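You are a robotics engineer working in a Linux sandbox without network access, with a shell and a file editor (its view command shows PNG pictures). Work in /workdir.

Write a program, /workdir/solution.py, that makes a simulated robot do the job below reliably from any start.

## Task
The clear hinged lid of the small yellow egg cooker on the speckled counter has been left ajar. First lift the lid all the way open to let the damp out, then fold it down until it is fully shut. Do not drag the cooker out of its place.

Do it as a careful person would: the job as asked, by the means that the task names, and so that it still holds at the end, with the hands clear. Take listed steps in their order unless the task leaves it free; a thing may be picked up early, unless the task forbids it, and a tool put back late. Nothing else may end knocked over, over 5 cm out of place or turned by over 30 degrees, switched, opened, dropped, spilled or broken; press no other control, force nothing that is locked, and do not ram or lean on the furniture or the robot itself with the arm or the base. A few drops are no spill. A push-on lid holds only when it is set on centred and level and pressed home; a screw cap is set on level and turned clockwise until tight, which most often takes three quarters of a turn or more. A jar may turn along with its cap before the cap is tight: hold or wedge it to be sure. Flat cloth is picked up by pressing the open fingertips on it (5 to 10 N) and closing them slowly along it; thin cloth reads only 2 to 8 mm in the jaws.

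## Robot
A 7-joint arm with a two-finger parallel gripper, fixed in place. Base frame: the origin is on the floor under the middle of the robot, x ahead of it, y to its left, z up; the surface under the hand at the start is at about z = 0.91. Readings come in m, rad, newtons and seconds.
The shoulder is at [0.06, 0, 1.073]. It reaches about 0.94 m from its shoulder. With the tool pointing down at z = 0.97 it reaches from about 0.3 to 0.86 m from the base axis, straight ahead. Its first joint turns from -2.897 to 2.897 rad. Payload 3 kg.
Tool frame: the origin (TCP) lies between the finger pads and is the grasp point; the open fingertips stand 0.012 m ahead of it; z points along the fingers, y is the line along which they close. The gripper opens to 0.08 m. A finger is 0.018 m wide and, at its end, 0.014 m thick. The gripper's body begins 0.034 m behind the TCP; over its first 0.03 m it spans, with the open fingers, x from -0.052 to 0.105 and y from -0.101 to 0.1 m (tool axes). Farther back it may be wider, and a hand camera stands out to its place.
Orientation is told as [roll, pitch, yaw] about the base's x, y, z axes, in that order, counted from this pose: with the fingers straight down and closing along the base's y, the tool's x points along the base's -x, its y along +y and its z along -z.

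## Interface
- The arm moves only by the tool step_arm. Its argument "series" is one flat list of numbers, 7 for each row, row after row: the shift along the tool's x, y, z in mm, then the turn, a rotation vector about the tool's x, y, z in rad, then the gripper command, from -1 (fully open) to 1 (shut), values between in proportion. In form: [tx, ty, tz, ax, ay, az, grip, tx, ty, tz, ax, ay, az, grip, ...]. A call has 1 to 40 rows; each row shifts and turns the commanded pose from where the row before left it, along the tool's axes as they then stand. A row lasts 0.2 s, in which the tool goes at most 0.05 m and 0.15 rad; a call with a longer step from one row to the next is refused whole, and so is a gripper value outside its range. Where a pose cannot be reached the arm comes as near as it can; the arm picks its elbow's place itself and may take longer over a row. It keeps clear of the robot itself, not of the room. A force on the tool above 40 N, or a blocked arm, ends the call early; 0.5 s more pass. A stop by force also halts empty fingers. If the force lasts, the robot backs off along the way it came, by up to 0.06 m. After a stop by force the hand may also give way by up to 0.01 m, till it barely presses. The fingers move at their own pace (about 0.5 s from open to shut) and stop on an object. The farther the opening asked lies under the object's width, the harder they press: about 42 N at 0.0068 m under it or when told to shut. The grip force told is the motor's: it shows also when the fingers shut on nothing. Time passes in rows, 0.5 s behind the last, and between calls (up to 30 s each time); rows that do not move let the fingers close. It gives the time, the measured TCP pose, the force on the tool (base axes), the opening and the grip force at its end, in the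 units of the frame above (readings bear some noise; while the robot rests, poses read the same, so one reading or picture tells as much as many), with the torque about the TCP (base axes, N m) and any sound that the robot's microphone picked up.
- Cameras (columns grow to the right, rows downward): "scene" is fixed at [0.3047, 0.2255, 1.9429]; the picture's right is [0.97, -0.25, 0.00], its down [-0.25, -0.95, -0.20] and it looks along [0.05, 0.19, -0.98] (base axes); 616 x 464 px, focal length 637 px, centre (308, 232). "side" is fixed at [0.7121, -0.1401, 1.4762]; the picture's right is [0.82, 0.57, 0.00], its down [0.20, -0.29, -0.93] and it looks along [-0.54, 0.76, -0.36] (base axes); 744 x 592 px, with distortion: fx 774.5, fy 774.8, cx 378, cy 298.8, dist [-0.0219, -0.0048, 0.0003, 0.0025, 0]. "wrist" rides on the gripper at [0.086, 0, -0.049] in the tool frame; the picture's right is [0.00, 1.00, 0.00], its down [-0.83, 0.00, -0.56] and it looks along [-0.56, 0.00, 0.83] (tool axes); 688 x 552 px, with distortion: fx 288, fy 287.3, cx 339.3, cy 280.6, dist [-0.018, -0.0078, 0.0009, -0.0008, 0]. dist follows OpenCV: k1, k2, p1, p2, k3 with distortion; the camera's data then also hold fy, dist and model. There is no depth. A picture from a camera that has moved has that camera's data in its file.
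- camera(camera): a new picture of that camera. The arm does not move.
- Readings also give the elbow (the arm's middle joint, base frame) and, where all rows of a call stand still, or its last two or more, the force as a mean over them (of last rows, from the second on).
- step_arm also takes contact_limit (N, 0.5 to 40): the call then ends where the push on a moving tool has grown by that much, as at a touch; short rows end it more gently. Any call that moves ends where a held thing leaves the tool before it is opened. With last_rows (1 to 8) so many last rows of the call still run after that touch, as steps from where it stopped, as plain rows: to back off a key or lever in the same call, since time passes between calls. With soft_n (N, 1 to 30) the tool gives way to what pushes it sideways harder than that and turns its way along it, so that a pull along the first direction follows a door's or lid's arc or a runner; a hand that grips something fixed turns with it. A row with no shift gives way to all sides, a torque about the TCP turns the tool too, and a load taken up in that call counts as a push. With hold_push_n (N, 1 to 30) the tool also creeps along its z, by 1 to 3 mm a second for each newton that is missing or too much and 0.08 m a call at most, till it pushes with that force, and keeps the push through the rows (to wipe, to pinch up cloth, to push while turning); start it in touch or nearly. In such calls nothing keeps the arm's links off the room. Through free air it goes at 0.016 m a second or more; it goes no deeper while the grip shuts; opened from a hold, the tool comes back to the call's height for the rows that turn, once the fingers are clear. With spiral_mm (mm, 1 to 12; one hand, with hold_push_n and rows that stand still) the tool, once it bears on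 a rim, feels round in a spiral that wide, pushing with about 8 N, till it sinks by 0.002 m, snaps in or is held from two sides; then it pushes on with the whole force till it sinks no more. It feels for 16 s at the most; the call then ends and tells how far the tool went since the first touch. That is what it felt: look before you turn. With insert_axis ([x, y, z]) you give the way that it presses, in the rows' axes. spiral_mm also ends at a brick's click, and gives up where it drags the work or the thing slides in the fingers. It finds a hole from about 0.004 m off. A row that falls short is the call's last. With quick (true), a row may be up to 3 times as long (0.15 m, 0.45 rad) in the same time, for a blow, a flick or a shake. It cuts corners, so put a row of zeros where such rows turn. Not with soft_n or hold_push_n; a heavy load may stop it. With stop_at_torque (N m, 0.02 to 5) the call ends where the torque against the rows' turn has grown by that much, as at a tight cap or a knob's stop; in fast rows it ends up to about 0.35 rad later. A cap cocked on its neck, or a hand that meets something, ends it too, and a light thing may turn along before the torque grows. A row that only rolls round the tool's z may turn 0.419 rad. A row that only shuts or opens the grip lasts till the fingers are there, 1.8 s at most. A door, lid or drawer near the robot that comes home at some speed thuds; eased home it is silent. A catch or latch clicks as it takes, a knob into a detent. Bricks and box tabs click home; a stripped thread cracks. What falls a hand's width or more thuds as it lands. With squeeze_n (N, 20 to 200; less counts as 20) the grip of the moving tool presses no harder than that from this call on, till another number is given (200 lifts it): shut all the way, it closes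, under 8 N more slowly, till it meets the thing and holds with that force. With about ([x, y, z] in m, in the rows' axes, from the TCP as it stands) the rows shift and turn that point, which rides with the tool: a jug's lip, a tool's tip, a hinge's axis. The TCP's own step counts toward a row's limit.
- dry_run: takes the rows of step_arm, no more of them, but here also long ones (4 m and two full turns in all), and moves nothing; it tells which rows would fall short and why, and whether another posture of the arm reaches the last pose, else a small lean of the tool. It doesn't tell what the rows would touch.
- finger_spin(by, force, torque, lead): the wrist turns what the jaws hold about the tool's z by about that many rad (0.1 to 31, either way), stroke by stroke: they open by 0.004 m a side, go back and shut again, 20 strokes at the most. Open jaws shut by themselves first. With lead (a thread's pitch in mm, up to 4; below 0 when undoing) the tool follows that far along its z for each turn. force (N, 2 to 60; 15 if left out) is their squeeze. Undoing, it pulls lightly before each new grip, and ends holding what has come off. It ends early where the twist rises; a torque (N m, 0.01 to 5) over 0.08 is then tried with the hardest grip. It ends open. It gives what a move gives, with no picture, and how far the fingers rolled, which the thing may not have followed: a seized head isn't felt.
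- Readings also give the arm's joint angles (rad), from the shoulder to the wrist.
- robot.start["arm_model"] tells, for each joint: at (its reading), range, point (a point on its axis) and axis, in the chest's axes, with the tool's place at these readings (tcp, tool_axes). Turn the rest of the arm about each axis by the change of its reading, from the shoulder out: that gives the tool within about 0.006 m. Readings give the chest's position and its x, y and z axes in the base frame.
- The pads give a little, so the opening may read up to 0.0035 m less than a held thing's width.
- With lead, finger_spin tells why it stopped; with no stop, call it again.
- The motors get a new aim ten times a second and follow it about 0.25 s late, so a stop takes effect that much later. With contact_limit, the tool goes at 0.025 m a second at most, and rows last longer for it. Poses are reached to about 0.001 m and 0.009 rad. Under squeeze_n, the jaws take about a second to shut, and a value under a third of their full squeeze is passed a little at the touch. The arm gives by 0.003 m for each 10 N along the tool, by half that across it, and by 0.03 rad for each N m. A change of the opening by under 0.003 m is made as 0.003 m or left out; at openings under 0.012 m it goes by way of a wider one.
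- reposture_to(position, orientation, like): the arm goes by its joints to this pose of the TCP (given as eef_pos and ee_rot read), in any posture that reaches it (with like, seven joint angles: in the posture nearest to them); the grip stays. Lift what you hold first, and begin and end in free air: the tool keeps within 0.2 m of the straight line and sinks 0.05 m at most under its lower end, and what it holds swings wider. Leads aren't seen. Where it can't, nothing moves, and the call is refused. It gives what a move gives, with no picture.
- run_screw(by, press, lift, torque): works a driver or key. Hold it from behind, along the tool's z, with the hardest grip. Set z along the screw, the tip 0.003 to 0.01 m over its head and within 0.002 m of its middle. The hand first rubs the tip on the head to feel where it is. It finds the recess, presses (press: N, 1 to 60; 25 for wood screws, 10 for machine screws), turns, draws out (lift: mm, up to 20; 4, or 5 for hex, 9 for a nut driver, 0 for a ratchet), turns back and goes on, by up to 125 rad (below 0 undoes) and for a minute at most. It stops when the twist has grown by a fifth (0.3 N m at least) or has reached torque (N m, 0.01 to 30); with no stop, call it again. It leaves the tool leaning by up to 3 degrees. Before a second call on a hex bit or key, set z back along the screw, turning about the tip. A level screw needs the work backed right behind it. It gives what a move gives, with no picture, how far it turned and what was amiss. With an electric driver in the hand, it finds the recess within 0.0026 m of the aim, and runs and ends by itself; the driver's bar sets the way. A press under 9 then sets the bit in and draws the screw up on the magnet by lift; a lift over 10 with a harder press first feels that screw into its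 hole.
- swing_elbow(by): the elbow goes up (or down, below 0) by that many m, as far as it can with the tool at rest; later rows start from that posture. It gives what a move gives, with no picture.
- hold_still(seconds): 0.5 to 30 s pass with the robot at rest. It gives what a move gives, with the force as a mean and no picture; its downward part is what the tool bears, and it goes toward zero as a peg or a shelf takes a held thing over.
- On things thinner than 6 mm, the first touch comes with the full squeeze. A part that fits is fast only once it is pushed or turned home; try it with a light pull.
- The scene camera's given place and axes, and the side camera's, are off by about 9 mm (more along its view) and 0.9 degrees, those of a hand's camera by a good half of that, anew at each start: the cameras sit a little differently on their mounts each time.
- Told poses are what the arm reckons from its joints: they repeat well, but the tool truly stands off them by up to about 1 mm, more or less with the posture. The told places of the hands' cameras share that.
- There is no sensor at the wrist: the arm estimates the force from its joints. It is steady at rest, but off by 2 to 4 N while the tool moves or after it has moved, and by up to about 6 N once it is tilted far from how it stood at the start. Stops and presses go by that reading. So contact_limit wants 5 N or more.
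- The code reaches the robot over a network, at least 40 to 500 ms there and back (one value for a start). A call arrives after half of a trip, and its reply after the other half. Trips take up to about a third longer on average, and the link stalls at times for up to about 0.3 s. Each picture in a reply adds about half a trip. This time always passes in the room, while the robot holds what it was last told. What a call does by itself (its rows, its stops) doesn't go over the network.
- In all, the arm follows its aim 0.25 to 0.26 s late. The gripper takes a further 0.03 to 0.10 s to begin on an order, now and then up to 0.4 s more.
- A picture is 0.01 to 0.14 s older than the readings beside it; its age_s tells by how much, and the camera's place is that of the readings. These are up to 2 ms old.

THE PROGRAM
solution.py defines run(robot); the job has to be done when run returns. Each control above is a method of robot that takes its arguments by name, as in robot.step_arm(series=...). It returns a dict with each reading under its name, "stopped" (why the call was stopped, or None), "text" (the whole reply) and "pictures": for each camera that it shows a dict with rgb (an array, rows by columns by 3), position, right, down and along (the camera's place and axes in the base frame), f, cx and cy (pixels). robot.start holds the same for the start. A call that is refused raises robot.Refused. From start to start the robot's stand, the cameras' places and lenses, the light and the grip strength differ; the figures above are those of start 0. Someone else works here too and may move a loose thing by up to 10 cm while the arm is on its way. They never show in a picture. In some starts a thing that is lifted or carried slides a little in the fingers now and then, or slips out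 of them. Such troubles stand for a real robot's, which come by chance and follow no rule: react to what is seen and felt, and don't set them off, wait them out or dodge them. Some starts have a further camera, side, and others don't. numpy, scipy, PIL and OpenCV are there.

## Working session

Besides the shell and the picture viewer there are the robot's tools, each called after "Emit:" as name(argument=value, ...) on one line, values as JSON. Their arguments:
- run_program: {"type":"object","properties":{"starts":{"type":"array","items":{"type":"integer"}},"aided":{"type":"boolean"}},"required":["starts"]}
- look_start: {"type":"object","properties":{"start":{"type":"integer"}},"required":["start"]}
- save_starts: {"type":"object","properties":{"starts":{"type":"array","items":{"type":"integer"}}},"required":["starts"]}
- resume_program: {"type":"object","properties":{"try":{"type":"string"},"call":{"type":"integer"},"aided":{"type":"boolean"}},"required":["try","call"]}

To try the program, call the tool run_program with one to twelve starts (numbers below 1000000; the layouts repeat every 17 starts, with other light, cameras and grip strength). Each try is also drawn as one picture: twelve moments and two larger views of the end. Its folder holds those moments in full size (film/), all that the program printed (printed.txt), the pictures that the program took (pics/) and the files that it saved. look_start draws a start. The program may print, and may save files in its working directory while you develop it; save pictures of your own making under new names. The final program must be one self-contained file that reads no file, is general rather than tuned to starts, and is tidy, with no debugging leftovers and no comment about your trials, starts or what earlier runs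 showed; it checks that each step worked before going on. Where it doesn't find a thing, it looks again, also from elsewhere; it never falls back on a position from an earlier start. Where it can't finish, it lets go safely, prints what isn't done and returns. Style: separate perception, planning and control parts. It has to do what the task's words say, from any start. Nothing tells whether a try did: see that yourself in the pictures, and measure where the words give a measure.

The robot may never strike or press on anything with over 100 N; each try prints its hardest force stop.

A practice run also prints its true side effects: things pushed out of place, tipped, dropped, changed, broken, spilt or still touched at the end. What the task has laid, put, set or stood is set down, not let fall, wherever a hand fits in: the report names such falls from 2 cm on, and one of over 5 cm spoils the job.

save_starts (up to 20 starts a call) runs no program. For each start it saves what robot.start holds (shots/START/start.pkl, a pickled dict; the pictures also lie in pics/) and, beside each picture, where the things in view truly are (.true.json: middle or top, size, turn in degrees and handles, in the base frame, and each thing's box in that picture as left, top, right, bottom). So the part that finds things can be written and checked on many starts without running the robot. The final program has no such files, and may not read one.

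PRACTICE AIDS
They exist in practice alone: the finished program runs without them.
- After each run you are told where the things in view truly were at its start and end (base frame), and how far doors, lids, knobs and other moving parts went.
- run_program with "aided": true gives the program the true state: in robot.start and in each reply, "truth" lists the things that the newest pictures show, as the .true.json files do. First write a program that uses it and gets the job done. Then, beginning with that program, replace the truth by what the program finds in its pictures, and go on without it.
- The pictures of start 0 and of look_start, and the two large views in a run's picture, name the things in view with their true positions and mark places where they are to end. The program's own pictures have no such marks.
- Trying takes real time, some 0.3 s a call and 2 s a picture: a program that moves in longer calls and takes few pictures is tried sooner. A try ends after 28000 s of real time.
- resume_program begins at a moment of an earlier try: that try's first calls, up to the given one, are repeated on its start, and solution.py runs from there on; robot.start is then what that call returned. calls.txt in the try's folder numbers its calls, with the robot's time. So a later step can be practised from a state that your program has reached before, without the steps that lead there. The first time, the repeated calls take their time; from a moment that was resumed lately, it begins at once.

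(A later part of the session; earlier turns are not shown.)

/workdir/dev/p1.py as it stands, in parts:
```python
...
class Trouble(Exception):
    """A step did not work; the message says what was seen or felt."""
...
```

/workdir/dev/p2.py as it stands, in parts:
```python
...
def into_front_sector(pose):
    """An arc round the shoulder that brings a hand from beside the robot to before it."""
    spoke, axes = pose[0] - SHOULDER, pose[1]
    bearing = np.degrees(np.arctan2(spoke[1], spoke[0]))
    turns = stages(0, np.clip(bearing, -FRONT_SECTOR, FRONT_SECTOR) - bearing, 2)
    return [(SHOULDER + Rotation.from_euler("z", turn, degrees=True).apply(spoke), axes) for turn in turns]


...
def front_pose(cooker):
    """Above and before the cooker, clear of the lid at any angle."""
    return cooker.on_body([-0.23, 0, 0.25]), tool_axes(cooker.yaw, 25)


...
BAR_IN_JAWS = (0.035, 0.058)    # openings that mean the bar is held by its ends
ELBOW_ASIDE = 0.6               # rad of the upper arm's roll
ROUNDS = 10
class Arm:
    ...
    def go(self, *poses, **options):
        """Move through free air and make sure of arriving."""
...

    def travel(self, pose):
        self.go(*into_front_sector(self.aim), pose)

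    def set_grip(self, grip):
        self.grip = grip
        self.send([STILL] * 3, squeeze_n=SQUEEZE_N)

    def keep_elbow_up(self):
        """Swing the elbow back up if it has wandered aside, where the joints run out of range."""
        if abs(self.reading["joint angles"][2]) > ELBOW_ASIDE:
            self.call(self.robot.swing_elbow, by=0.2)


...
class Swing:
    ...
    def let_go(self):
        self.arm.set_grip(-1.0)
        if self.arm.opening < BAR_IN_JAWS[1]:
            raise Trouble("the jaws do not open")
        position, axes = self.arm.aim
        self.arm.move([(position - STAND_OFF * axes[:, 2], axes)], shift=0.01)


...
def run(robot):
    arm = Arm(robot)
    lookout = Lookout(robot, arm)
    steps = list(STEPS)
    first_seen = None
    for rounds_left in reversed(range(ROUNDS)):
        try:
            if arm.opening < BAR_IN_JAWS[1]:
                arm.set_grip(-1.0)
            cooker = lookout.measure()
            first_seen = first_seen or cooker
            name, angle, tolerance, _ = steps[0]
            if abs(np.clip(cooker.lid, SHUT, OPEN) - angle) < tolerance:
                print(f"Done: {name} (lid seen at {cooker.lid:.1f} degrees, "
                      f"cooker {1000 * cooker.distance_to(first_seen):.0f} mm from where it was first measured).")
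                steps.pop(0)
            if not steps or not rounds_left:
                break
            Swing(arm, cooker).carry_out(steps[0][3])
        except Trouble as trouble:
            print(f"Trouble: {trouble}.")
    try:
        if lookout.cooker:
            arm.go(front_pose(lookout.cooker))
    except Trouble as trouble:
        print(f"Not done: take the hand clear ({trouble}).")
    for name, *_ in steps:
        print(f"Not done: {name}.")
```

Emit:
run_program(starts=[110,1717,1772,1806])

```text
start 110: the program ran to its end; ended at 140 s after 54 calls; force stops 0; side effects: none; picture: runs/015_start110/film.png
truly, at the start (base frame, m): egg cooker lid middle [0.455, 0.483, 1.066], turned to 30.0 degrees (shut 0.0, open 105.0); batter jug middle [0.158, 0.403, 0.975], turned -165.0 degrees; waffle iron lid middle [0.194, 0.618, 1.001], turned to -0.0 degrees (shut 0.0, open 100.0); waffle iron switch middle [0.122, 0.511, 0.931], slid to -0.0 (shut 0.0, open 0.012)
truly, at the end (base frame, m): egg cooker lid middle [0.428, 0.454, 1.026], turned to -0.0 degrees (shut 0.0, open 105.0); egg cooker start button middle [0.382, 0.372, 0.948], slid to -0.0 (shut 0.0, open 0.003); jar sealer door middle [0.547, 0.215, 1.066], turned to 0.0 degrees (shut 0.0, open 110.0); egg middle [0.293, 0.279, 0.931], turned -135.0 degrees; batter jug middle [0.158, 0.403, 0.975], turned -165.0 degrees; egg middle [0.336, 0.237, 0.931], turned -135.0 degrees; egg cooker middle [0.425, 0.452, 0.945], turned -46.0 degrees; jar sealer middle [0.608, 0.283, 1.035], turned -45.0 degrees; waffle iron lid middle [0.194, 0.618, 1.001], turned to -0.0 degrees (shut 0.0, open 100.0); waffle iron switch middle [0.122, 0.511, 0.931], slid to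 -0.0 (shut 0.0, open 0.012); waffle iron middle [0.197, 0.621, 0.951], turned -45.0 degrees; jar sealer seal button middle [0.586, 0.183, 0.947], slid to -0.0 (shut 0.0, open 0.003)
truly, parts that move: egg cooker lid turns from 0 (shut) to 105 (open) degrees: 30 at the start, -0 to 105 on the way, -0 at the end; waffle iron lid turns from 0 (shut) to 100 (open) degrees: -0 at the start, -0 to -0 on the way, -0 at the end; waffle iron switch slides from 0 (shut) to 12 (open) mm: -0 at the start, -0 to -0 on the way, -0 at the end; jar sealer door turns from 0 (shut) to 110 (open) degrees: 0 at the start, 0 to 0 on the way, 0 at the end; egg cooker start button slides from 0 (shut) to 3 (open) mm: -0 at the start, -0 to -0 on the way, -0 at the end; jar sealer seal button slides from 0 (shut) to 3 (open) mm: -0 at the start, -0 to -0 on the way, -0 at the end; appliance counter middle drawer slides from 0 (shut) to 421 (open) mm: 0 at the start, 0 to 0 on the way, 0 at the end
Done: lift the lid all the way open (lid seen at 105.7 degrees, cooker 1 mm from where it was first measured).
Done: fold the lid fully shut (lid seen at 0.1 degrees, cooker 4 mm from where it was first measured).

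start 1717: the program ran to its end; ended at 130 s after 53 calls; force stops 0; side effects: none; picture: runs/015_start1717/film.png
truly, at the start (base frame, m): egg cooker lid middle [0.455, 0.483, 1.066], turned to 30.0 degrees (shut 0.0, open 105.0); batter jug middle [0.158, 0.403, 0.975], turned -165.0 degrees; waffle iron switch middle [0.122, 0.511, 0.931], slid to -0.0 (shut 0.0, open 0.012); waffle iron lid middle [0.194, 0.618, 1.001], turned to -0.0 degrees (shut 0.0, open 100.0)
truly, at the end (base frame, m): egg cooker lid middle [0.427, 0.456, 1.026], turned to -0.0 degrees (shut 0.0, open 105.0); egg cooker start button middle [0.384, 0.372, 0.948], slid to -0.0 (shut 0.0, open 0.003); jar sealer door middle [0.547, 0.215, 1.066], turned to 0.0 degrees (shut 0.0, open 110.0); egg middle [0.293, 0.279, 0.931], turned -135.0 degrees; batter jug middle [0.158, 0.403, 0.975], turned -165.0 degrees; egg middle [0.336, 0.237, 0.931], turned -135.0 degrees; egg cooker middle [0.425, 0.454, 0.945], turned -43.0 degrees; jar sealer middle [0.608, 0.283, 1.035], turned -45.0 degrees; waffle iron lid middle [0.194, 0.618, 1.001], turned to -0.0 degrees (shut 0.0, open 100.0); waffle iron switch middle [0.122, 0.511, 0.931], slid to -0.0 (shut 0.0, open 0.012); waffle iron middle [0.197, 0.621, 0.951], turned -45.0 degrees; jar sealer seal button middle [0.586, 0.183, 0.947], slid to -0.0 (shut 0.0, open 0.003)
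truly, parts that move: egg cooker lid turns from 0 (shut) to 105 (open) degrees: 30 at the start, -0 to 105 on the way, -0 at the end; waffle iron switch slides from 0 (shut) to 12 (open) mm: -0 at the start, -0 to -0 on the way, -0 at the end; waffle iron lid turns from 0 (shut) to 100 (open) degrees: -0 at the start, -0 to -0 on the way, -0 at the end; jar sealer door turns from 0 (shut) to 110 (open) degrees: 0 at the start, 0 to 0 on the way, 0 at the end; egg cooker start button slides from 0 (shut) to 3 (open) mm: -0 at the start, -0 to -0 on the way, -0 at the end; jar sealer seal button slides from 0 (shut) to 3 (open) mm: -0 at the start, -0 to -0 on the way, -0 at the end; appliance counter middle drawer slides from 0 (shut) to 421 (open) mm: 0 at the start, 0 to 0 on the way, 0 at the end
Done: lift the lid all the way open (lid seen at 105.9 degrees, cooker 1 mm from where it was first measured).
Done: fold the lid fully shut (lid seen at 0.1 degrees, cooker 4 mm from where it was first measured).

start 1772: the program ran to its end; ended at 119 s after 53 calls; force stops 0; side effects: none; picture: runs/015_start1772/film.png
truly, at the start (base frame, m): egg cooker lid middle [0.455, 0.483, 1.066], turned to 30.0 degrees (shut 0.0, open 105.0); waffle iron lid middle [0.194, 0.618, 1.001], turned to -0.0 degrees (shut 0.0, open 100.0); batter jug middle [0.158, 0.403, 0.975], turned -165.0 degrees; waffle iron switch middle [0.122, 0.511, 0.931], slid to -0.0 (shut 0.0, open 0.012)
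truly, at the end (base frame, m): egg cooker lid middle [0.428, 0.456, 1.026], turned to -0.0 degrees (shut 0.0, open 105.0); egg cooker start button middle [0.385, 0.372, 0.948], slid to -0.0 (shut 0.0, open 0.003); jar sealer door middle [0.547, 0.215, 1.066], turned to 0.0 degrees (shut 0.0, open 110.0); egg middle [0.293, 0.279, 0.931], turned -135.0 degrees; batter jug middle [0.158, 0.403, 0.975], turned -165.0 degrees; egg middle [0.336, 0.237, 0.931], turned -135.0 degrees; egg cooker middle [0.425, 0.453, 0.945], turned -44.0 degrees; jar sealer middle [0.608, 0.283, 1.035], turned -45.0 degrees; waffle iron lid middle [0.194, 0.618, 1.001], turned to -0.0 degrees (shut 0.0, open 100.0); waffle iron switch middle [0.122, 0.511, 0.931], slid to -0.0 (shut 0.0, open 0.012); waffle iron middle [0.197, 0.621, 0.951], turned -45.0 degrees; jar sealer seal button middle [0.586, 0.183, 0.947], slid to -0.0 (shut 0.0, open 0.003)
truly, parts that move: egg cooker lid turns from 0 (shut) to 105 (open) degrees: 30 at the start, -0 to 105 on the way, -0 at the end; waffle iron lid turns from 0 (shut) to 100 (open) degrees: -0 at the start, -0 to -0 on the way, -0 at the end; waffle iron switch slides from 0 (shut) to 12 (open) mm: -0 at the start, -0 to -0 on the way, -0 at the end; jar sealer door turns from 0 (shut) to 110 (open) degrees: 0 at the start, 0 to 0 on the way, 0 at the end; egg cooker start button slides from 0 (shut) to 3 (open) mm: -0 at the start, -0 to -0 on the way, -0 at the end; jar sealer seal button slides from 0 (shut) to 3 (open) mm: -0 at the start, -0 to -0 on the way, -0 at the end; appliance counter middle drawer slides from 0 (shut) to 421 (open) mm: 0 at the start, 0 to 0 on the way, 0 at the end
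Done: lift the lid all the way open (lid seen at 105.5 degrees, cooker 1 mm from where it was first measured).
Done: fold the lid fully shut (lid seen at -0.0 degrees, cooker 2 mm from where it was first measured).

start 1806: the program ran to its end; ended at 116 s after 53 calls; force stops 0; side effects: none; picture: runs/015_start1806/film.png
truly, at the start (base frame, m): egg cooker lid middle [0.455, 0.483, 1.066], turned to 30.0 degrees (shut 0.0, open 105.0); soda maker gas button middle [-0.049, 0.884, 1.257], slid to -0.0 (shut 0.0, open 0.01); waffle iron lid middle [0.194, 0.618, 1.001], turned to -0.0 degrees (shut 0.0, open 100.0); soda flask middle [0.057, 0.778, 1.012], turned -45.0 degrees; soda maker door middle [-0.09, 0.838, 1.063], turned to 0.0 degrees (shut 0.0, open 110.0); waffle iron switch middle [0.122, 0.511, 0.931], slid to -0.0 (shut 0.0, open 0.012); batter jug middle [0.158, 0.403, 0.975], turned -165.0 degrees; waffle iron middle [0.197, 0.621, 0.951], turned -45.0 degrees; soda maker middle [-0.009, 0.925, 1.08], turned -45.0 degrees
truly, at the end (base frame, m): egg cooker lid middle [0.428, 0.457, 1.026], turned to -0.0 degrees (shut 0.0, open 105.0); egg cooker start button middle [0.384, 0.373, 0.948], slid to -0.0 (shut 0.0, open 0.003); jar sealer door middle [0.547, 0.215, 1.066], turned to 0.0 degrees (shut 0.0, open 110.0); egg middle [0.293, 0.279, 0.931], turned -135.0 degrees; batter jug middle [0.158, 0.403, 0.975], turned -165.0 degrees; egg middle [0.336, 0.237, 0.931], turned -135.0 degrees; egg cooker middle [0.426, 0.454, 0.945], turned -44.0 degrees; jar sealer middle [0.608, 0.283, 1.035], turned -45.0 degrees; waffle iron lid middle [0.194, 0.618, 1.001], turned to -0.0 degrees (shut 0.0, open 100.0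); waffle iron switch middle [0.122, 0.511, 0.931], slid to -0.0 (shut 0.0, open 0.012); waffle iron middle [0.197, 0.621, 0.951], turned -45.0 degrees; jar sealer seal button middle [0.586, 0.183, 0.947], slid to -0.0 (shut 0.0, open 0.003)
truly, parts that move: egg cooker lid turns from 0 (shut) to 105 (open) degrees: 30 at the start, -0 to 105 on the way, -0 at the end; soda maker gas button slides from 0 (shut) to 10 (open) mm: -0 at the start, -0 to -0 on the way, -0 at the end; waffle iron lid turns from 0 (shut) to 100 (open) degrees: -0 at the start, -0 to -0 on the way, -0 at the end; soda maker door turns from 0 (shut) to 110 (open) degrees: 0 at the start, 0 to 0 on the way, 0 at the end; waffle iron switch slides from 0 (shut) to 12 (open) mm: -0 at the start, -0 to -0 on the way, -0 at the end; jar sealer door turns from 0 (shut) to 110 (open) degrees: 0 at the start, 0 to 0 on the way, 0 at the end; egg cooker start button slides from 0 (shut) to 3 (open) mm: -0 at the start, -0 to -0 on the way, -0 at the end; jar sealer seal button slides from 0 (shut) to 3 (open) mm: -0 at the start, -0 to -0 on the way, -0 at the end
Done: lift the lid all the way open (lid seen at 105.7 degrees, cooker 1 mm from where it was first measured).
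Done: fold the lid fully shut (lid seen at 0.1 degrees, cooker 2 mm from where it was first measured).
```

```bash
cd /workdir && echo "notices in logs:" && grep -c "\['" runs/015_*/log.txt; python - <<'E'
def sub(path,old,new):
    s=open(path).read();assert s.count(old)==1,(path,old,s.count(old));open(path,'w').write(s.replace(old,new))
p='dev/p2.py'
sub(p,'''    def travel(self, pose):
        self.go(*into_front_sector(self.aim), pose)
''','''    def travel(self, pose):
        """Go a longer way, with an empty hand."""
        self.open_jaws()
        self.go(*into_front_sector(self.aim), pose)
''')
sub(p,'''    def keep_elbow_up(self):''','''    def open_jaws(self):
        if self.grip > -1.0 or self.opening < JAWS_OPEN:
            self.set_grip(-1.0)
        if self.opening < JAWS_OPEN:
            raise Trouble("the jaws do not open")

    def keep_elbow_up(self):''')
sub(p,'''ELBOW_ASIDE = ''','''JAWS_OPEN = 0.065
ELBOW_ASIDE = ''')
sub(p,'''        self.arm.set_grip(-1.0)
        if self.arm.opening < BAR_IN_JAWS[1]:
            raise Trouble("the jaws do not open")
        position''','''        self.arm.open_jaws()
        position''')
sub(p,'''            if arm.opening < BAR_IN_JAWS[1]:
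                arm.set_grip(-1.0)
''','')
sub(p,'''            arm.go(front_pose(lookout.cooker))''','''            arm.travel(front_pose(lookout.cooker))''')
E
cat dev/p1.py dev/p2.py > solution.py && python -c "import solution" && (python -m pyflakes solution.py 2>&1 | head); grep -n "open(" solution.py; wc -l solution.py; awk 'length>115' solution.py; sed -n '/^def guesses/,$p' solution.py
```

```text
notices in logs:
runs/015_start110/log.txt:0
runs/015_start1717/log.txt:0
runs/015_start1772/log.txt:0
runs/015_start1806/log.txt:0
python3.13: No module named pyflakes
540:    def lift_open(self):
593 solution.py
def guesses(view, mount):
    """Rough (score, cooker) pairs: the body's drawing slid over each yellow blob, at each heading."""
    mask = cv2.morphologyEx((view.yellow > 0.6).astype(np.uint8), cv2.MORPH_OPEN, np.ones((3, 3)))
    _, _, stats, middles = cv2.connectedComponentsWithStats(mask)
    height = COUNTER_Z + HINGE_HEIGHT + BODY_FRONT[2]
    for blob in 1 + np.argsort(-stats[1:, cv2.CC_STAT_AREA])[:8]:
        spot = view.point_at_height(middles[blob], height)
        if spot is None or np.hypot(*spot[:2]) > WORK_RADIUS or stats[blob, cv2.CC_STAT_AREA] < 80:
            continue
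        for yaw in range(-180, 180, 15):
            cooker = Cooker(0.0, 0.0, COUNTER_Z + HINGE_HEIGHT, yaw, SHUT)
            cooker = cooker.shifted(spot - cooker.on_body(BODY_FRONT))
            outlines = view.outlines(cooker, mount, handle=False)
            tight, wide = Patch(view, outlines, 3, margin=3), Patch(view, outlines, 3, margin=20)
            drawing = tight.draw(outlines)
            if drawing.std() < 0.1:    # a blank drawing would match anything
                continue
            _, score, _, cell = cv2.minMaxLoc(cv2.matchTemplate(wide.seen, drawing, cv2.TM_CCOEFF_NORMED))
            slid = wide.corner + wide.stride * np.array(cell) - tight.corner
            better = view.point_at_height(middles[blob] + slid, height)
            if better is not None:
                yield score, cooker.shifted(better - spot)


def detect(view, mount, expected=None):
    """Search a whole view for the cooker. Returns the match and the cooker, or (0, None)."""
    ranked = [cooker for _, cooker in sorted(guesses(view, mount), key=lambda guess: -guess[0])]
    found = [refine(view, cooker, mount) for cooker in [expected, *ranked[:3]] if cooker]
    return max(found, key=lambda result: result[0], default=(0.0, None))


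def fit_together(views, cooker, mount):
    """Fit the cooker and the camera's mount to wrist views, all of which have to agree."""
    cooker, mount = fit(views, cooker, mount, EVERYTHING, (6, 3, 2))
    for view in views:
        alone, _ = fit([view], cooker, mount, PLACE, (3, 2))
        if match(view, cooker, mount) < FAIR_MATCH or np.linalg.norm(alone.bar - cooker.bar) > 0.005:
            raise Trouble("the pictures disagree on where the cooker stands")
    if np.median([match(view, cooker, mount, body=False) for view in views]) < FAIR_MATCH:
        raise Trouble("the lid's handle does not show clearly")
    return cooker, mount


# ---------------------------------------------------------------------------
# Planning. A pose is (TCP position, tool axes as columns) in the base frame.
# ---------------------------------------------------------------------------

FINGERS_DOWN = np.diag([-1.0, 1.0, -1.0])
SHOULDER = np.array([0.06, 0.0, 1.073])
FRONT_SECTOR = 75.0     # degrees to either side; farther round, the forearm is near the robot's post
STAND_OFF = 0.04        # from the bar, before gripping and after letting go
INWARD = 0.0012         # an arc this much too tight keeps the light cooker on its feet
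ARC_STEP = 2.5          # degrees of lid per row
ARC_LEG = 25.0          # degrees of lid between checks of the grip


def tool_axes(heading, lean):
    """Fingers down, then leaned forward along the heading; they close across it."""
    return Rotation.from_euler("yz", [-lean, heading], degrees=True).as_matrix() @ FINGERS_DOWN


def into_front_sector(pose):
    """An arc round the shoulder that brings a hand from beside the robot to before it."""
    spoke, axes = pose[0] - SHOULDER, pose[1]
    bearing = np.degrees(np.arctan2(spoke[1], spoke[0]))
    turns = stages(0, np.clip(bearing, -FRONT_SECTOR, FRONT_SECTOR) - bearing, 2)
    return [(SHOULDER + Rotation.from_euler("z", turn, degrees=True).apply(spoke), axes) for turn in turns]


def search_poses():
    """Drawn in, before the robot: they uncover the counter and sweep the wrist camera over it."""
    for heading in (0, 40, -40):
        turn = np.radians(heading)
        yield np.array([0.4 * np.cos(turn), 0.4 * np.sin(turn), COUNTER_Z + 0.42]), tool_axes(heading, 0)


def front_pose(cooker):
    """Above and before the cooker, clear of the lid at any angle."""
    return cooker.on_body([-0.23, 0, 0.25]), tool_axes(cooker.yaw, 25)


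def side_poses(cooker):
    return [(cooker.on_body([-0.22, 0.095 * side, 0.22]), tool_axes(cooker.yaw - 35 * side, 12))
            for side in (-1, 1)]


def bar_pose(cooker, lid, stand_off=0.0, inward=0.0):
    """The pads at the bar's ends with the lid at that angle.

    The hand is steep over the shut lid, to keep its camera off things lying in
    front, and leans more as the lid opens, to reach in under the wall cabinets.
    """
    reach = np.linalg.norm(replace(cooker, lid=OPEN).bar[:2])
    lean = np.interp(lid, [SHUT, OPEN], [15, np.interp(reach, [0.9, 0.98], [45, 60])])
    axes = tool_axes(cooker.yaw, lean)
    spoke = replace(cooker, lid=lid).bar - cooker.hinge
    return cooker.hinge + spoke * (1 - inward / np.linalg.norm(spoke)) - stand_off * axes[:, 2], axes


def stages(start, end, most):
    """Even steps of at most that size, from just after start up to end."""
    return np.linspace(start, end, max(1, int(np.ceil(abs(end - start) / most))) + 1)[1:]


def rows_through(start, poses, shift):
    """Rows of (shift in mm, turn) in the tool's own axes that lead straight through the poses."""
    position, axes = start
    rows = []
    for goal, goal_axes in poses:
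        way, turn = goal - position, Rotation.from_matrix(axes.T @ goal_axes).as_rotvec()
        count = int(np.ceil(max(np.linalg.norm(way) / shift, np.linalg.norm(turn) / 0.11, 1)))
        for _ in range(count):
            rows.append(np.r_[1000 * axes.T @ way, turn] / count)
            axes = axes @ Rotation.from_rotvec(turn / count).as_matrix()
        position = goal
    return rows


# ---------------------------------------------------------------------------
# Control
# ---------------------------------------------------------------------------

STILL = np.zeros(6)
SQUEEZE_N = 20
SEATED_N = 5.0                  # rise of the force that tells that the lid is down
BAR_IN_JAWS = (0.035, 0.058)    # openings that mean the bar is held by its ends
JAWS_OPEN = 0.065
ELBOW_ASIDE = 0.6               # rad of the upper arm's roll
ROUNDS = 10


class Arm:
    """Moves the tool to poses in the base frame and keeps track of the commanded one."""

    def __init__(self, robot):
        self.robot = robot
        self.reading = robot.start
        self.aim = self.pose
        self.grip = -1.0

    @property
    def pose(self):
        turn = Rotation.from_euler("xyz", self.reading["ee_rot"]).as_matrix()
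        return np.array(self.reading["eef_pos"], float), turn @ FINGERS_DOWN

    @property
    def upward_force(self):
        return self.reading["wrist_force"][2]

    @property
    def opening(self):
        return self.reading["opening"]

    def is_at(self, pose, within):
        position, axes = self.pose
        return (np.linalg.norm(position - pose[0]) < within
                and Rotation.from_matrix(axes.T @ pose[1]).magnitude() < 0.06)

    def call(self, control, **arguments):
        """Run one of the robot's controls; a refusal, a stop or a leaning link is trouble."""
        try:
            self.reading = control(**arguments)
            leaning = [line for line in self.reading["text"].splitlines() if "leant on" in line]
            amiss = self.reading["stopped"] or "; ".join(leaning)
        except self.robot.Refused as refusal:
            amiss = f"refused ({refusal})"
        if amiss:
            self.aim = self.pose
            raise Trouble(f"a move went wrong: {amiss}")

    def send(self, rows, **options):
        for first in range(0, len(rows), 40):
            series = [float(value) for row in rows[first:first + 40] for value in (*row, self.grip)]
            self.call(self.robot.step_arm, series=series, **options)

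    def move(self, poses, shift=0.025, **options):
        rows = rows_through(self.aim, poses, shift)
        self.aim = poses[-1]
        self.send(rows + [STILL], **options)

    def go(self, *poses, **options):
        """Move through free air and make sure of arriving."""
        self.move(poses, **options)
        if not self.is_at(poses[-1], 0.0025):
            self.aim = self.pose
            self.move(poses[-1:], **options)
        if not self.is_at(poses[-1], 0.005):
            self.aim = self.pose
            raise Trouble("the arm does not reach its pose")

    def travel(self, pose):
        """Go a longer way, with an empty hand."""
        self.open_jaws()
        self.go(*into_front_sector(self.aim), pose)

    def set_grip(self, grip):
        self.grip = grip
        self.send([STILL] * 3, squeeze_n=SQUEEZE_N)

    def open_jaws(self):
        if self.grip > -1.0 or self.opening < JAWS_OPEN:
            self.set_grip(-1.0)
        if self.opening < JAWS_OPEN:
            raise Trouble("the jaws do not open")

    def keep_elbow_up(self):
        """Swing the elbow back up if it has wandered aside, where the joints run out of range."""
        if abs(self.reading["joint angles"][2]) > ELBOW_ASIDE:
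            self.call(self.robot.swing_elbow, by=0.2)


class Lookout:
    """Carries the camera about and keeps the latest estimate of the cooker."""

    def __init__(self, robot, arm):
        self.robot, self.arm = robot, arm
        self.cooker = None
        self.mount = AS_TOLD

    def view(self, camera="wrist"):
        return View(self.robot.camera(camera=camera)["pictures"][camera])

    def glance(self):
        """The cooker as the scene or the wrist camera shows it now, or None."""
        finds = [detect(self.view("scene"), AS_TOLD), detect(self.view(), self.mount)]
        score, cooker = max(finds, key=lambda find: find[0])
        return cooker if score > GOOD_MATCH else None

    def sightings(self):
        """Tries at finding the cooker: as last seen, from where the arm is, then from elsewhere."""
        yield self.cooker
        yield self.glance()
        for pose in search_poses():
            self.arm.travel(pose)
            yield self.glance()

    def face_cooker(self):
        """Bring the hand before the cooker and return the view that shows it there."""
        for rough in filter(None, self.sightings()):
            self.arm.travel(front_pose(rough))
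            view = self.view()
            score, cooker = detect(view, self.mount, expected=rough)
            if score > GOOD_MATCH:
                self.cooker = cooker
                return view
        raise Trouble("the egg cooker is nowhere to be seen")

    def measure(self):
        """Measure cooker and lid from three sides and close up; the hand ends before the bar."""
        views = [self.face_cooker()]
        for pose in side_poses(self.cooker):
            self.arm.go(pose)
            views.append(self.view())
        cooker, mount = fit(views, self.cooker, self.mount, ALL_BUT_LID, (10, 6))
        cooker, mount = fit_together(views, scan_lid(views, cooker, mount), mount)
        self.arm.go(front_pose(cooker))
        self.arm.keep_elbow_up()
        self.arm.go(bar_pose(cooker, cooker.lid, STAND_OFF), shift=0.012)
        self.cooker, self.mount = fit_together(views + [self.view()], cooker, mount)
        return self.cooker


class Swing:
    """One grip of the bar and one swing of the lid."""

    def __init__(self, arm, cooker):
        self.arm, self.cooker, self.lid = arm, cooker, cooker.lid

    def carry_out(self, motion):
        try:
            self.arm.go(bar_pose(self.cooker, self.lid), shift=0.005, contact_limit=10)
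            self.arm.set_grip(1.0)
            self.check_hold()
            motion(self)
        finally:
            self.let_go()

    def check_hold(self):
        if not BAR_IN_JAWS[0] < self.arm.opening < BAR_IN_JAWS[1]:
            raise Trouble(f"the handle is not in the jaws (opening {1000 * self.arm.opening:.0f} mm)")

    def turn_to(self, goal, shift=0.01):
        for leg_end in stages(self.lid, goal, ARC_LEG):
            arc = [bar_pose(self.cooker, lid, inward=INWARD) for lid in stages(self.lid, leg_end, ARC_STEP)]
            self.arm.move(arc, shift, contact_limit=25)
            self.lid = leg_end
            self.check_hold()
            if not self.arm.is_at(arc[-1], 0.012):
                raise Trouble("the hand falls short of the lid's arc")

    def lift_open(self):
        """Go a touch past the stop, so that the lid surely meets it, then ease off."""
        self.turn_to(OPEN - 3)
        self.turn_to(OPEN + 1.8, shift=0.003)
        self.turn_to(OPEN + 0.6, shift=0.002)

    def fold_shut(self):
        """Ease the lid onto its rim and press until the rim is felt."""
        self.turn_to(SHUT + 4)
        unloaded = self.arm.upward_force
        for past in (0.8, 1.3, 1.8, 2.3, 2.8):
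            self.turn_to(SHUT - past, shift=0.0015)
            if self.arm.upward_force - unloaded > SEATED_N:
                break

    def let_go(self):
        self.arm.open_jaws()
        position, axes = self.arm.aim
        self.arm.move([(position - STAND_OFF * axes[:, 2], axes)], shift=0.01)


# What is to be done, the lid's angle for it, how near it has to be seen, and the motion.
STEPS = [
    ("lift the lid all the way open", OPEN, 1.5, Swing.lift_open),
    ("fold the lid fully shut", SHUT, 1.0, Swing.fold_shut),
]


def run(robot):
    arm = Arm(robot)
    lookout = Lookout(robot, arm)
    steps = list(STEPS)
    first_seen = None
    for rounds_left in reversed(range(ROUNDS)):
        try:
            cooker = lookout.measure()
            first_seen = first_seen or cooker
            name, angle, tolerance, _ = steps[0]
            if abs(np.clip(cooker.lid, SHUT, OPEN) - angle) < tolerance:
                print(f"Done: {name} (lid seen at {cooker.lid:.1f} degrees, "
                      f"cooker {1000 * cooker.distance_to(first_seen):.0f} mm from where it was first measured).")
                steps.pop(0)
            if not steps or not rounds_left:
                break
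            Swing(arm, cooker).carry_out(steps[0][3])
        except Trouble as trouble:
            print(f"Trouble: {trouble}.")
    try:
        if lookout.cooker:
            arm.travel(front_pose(lookout.cooker))
    except Trouble as trouble:
        print(f"Not done: take the hand clear ({trouble}).")
    for name, *_ in steps:
        print(f"Not done: {name}.")
```

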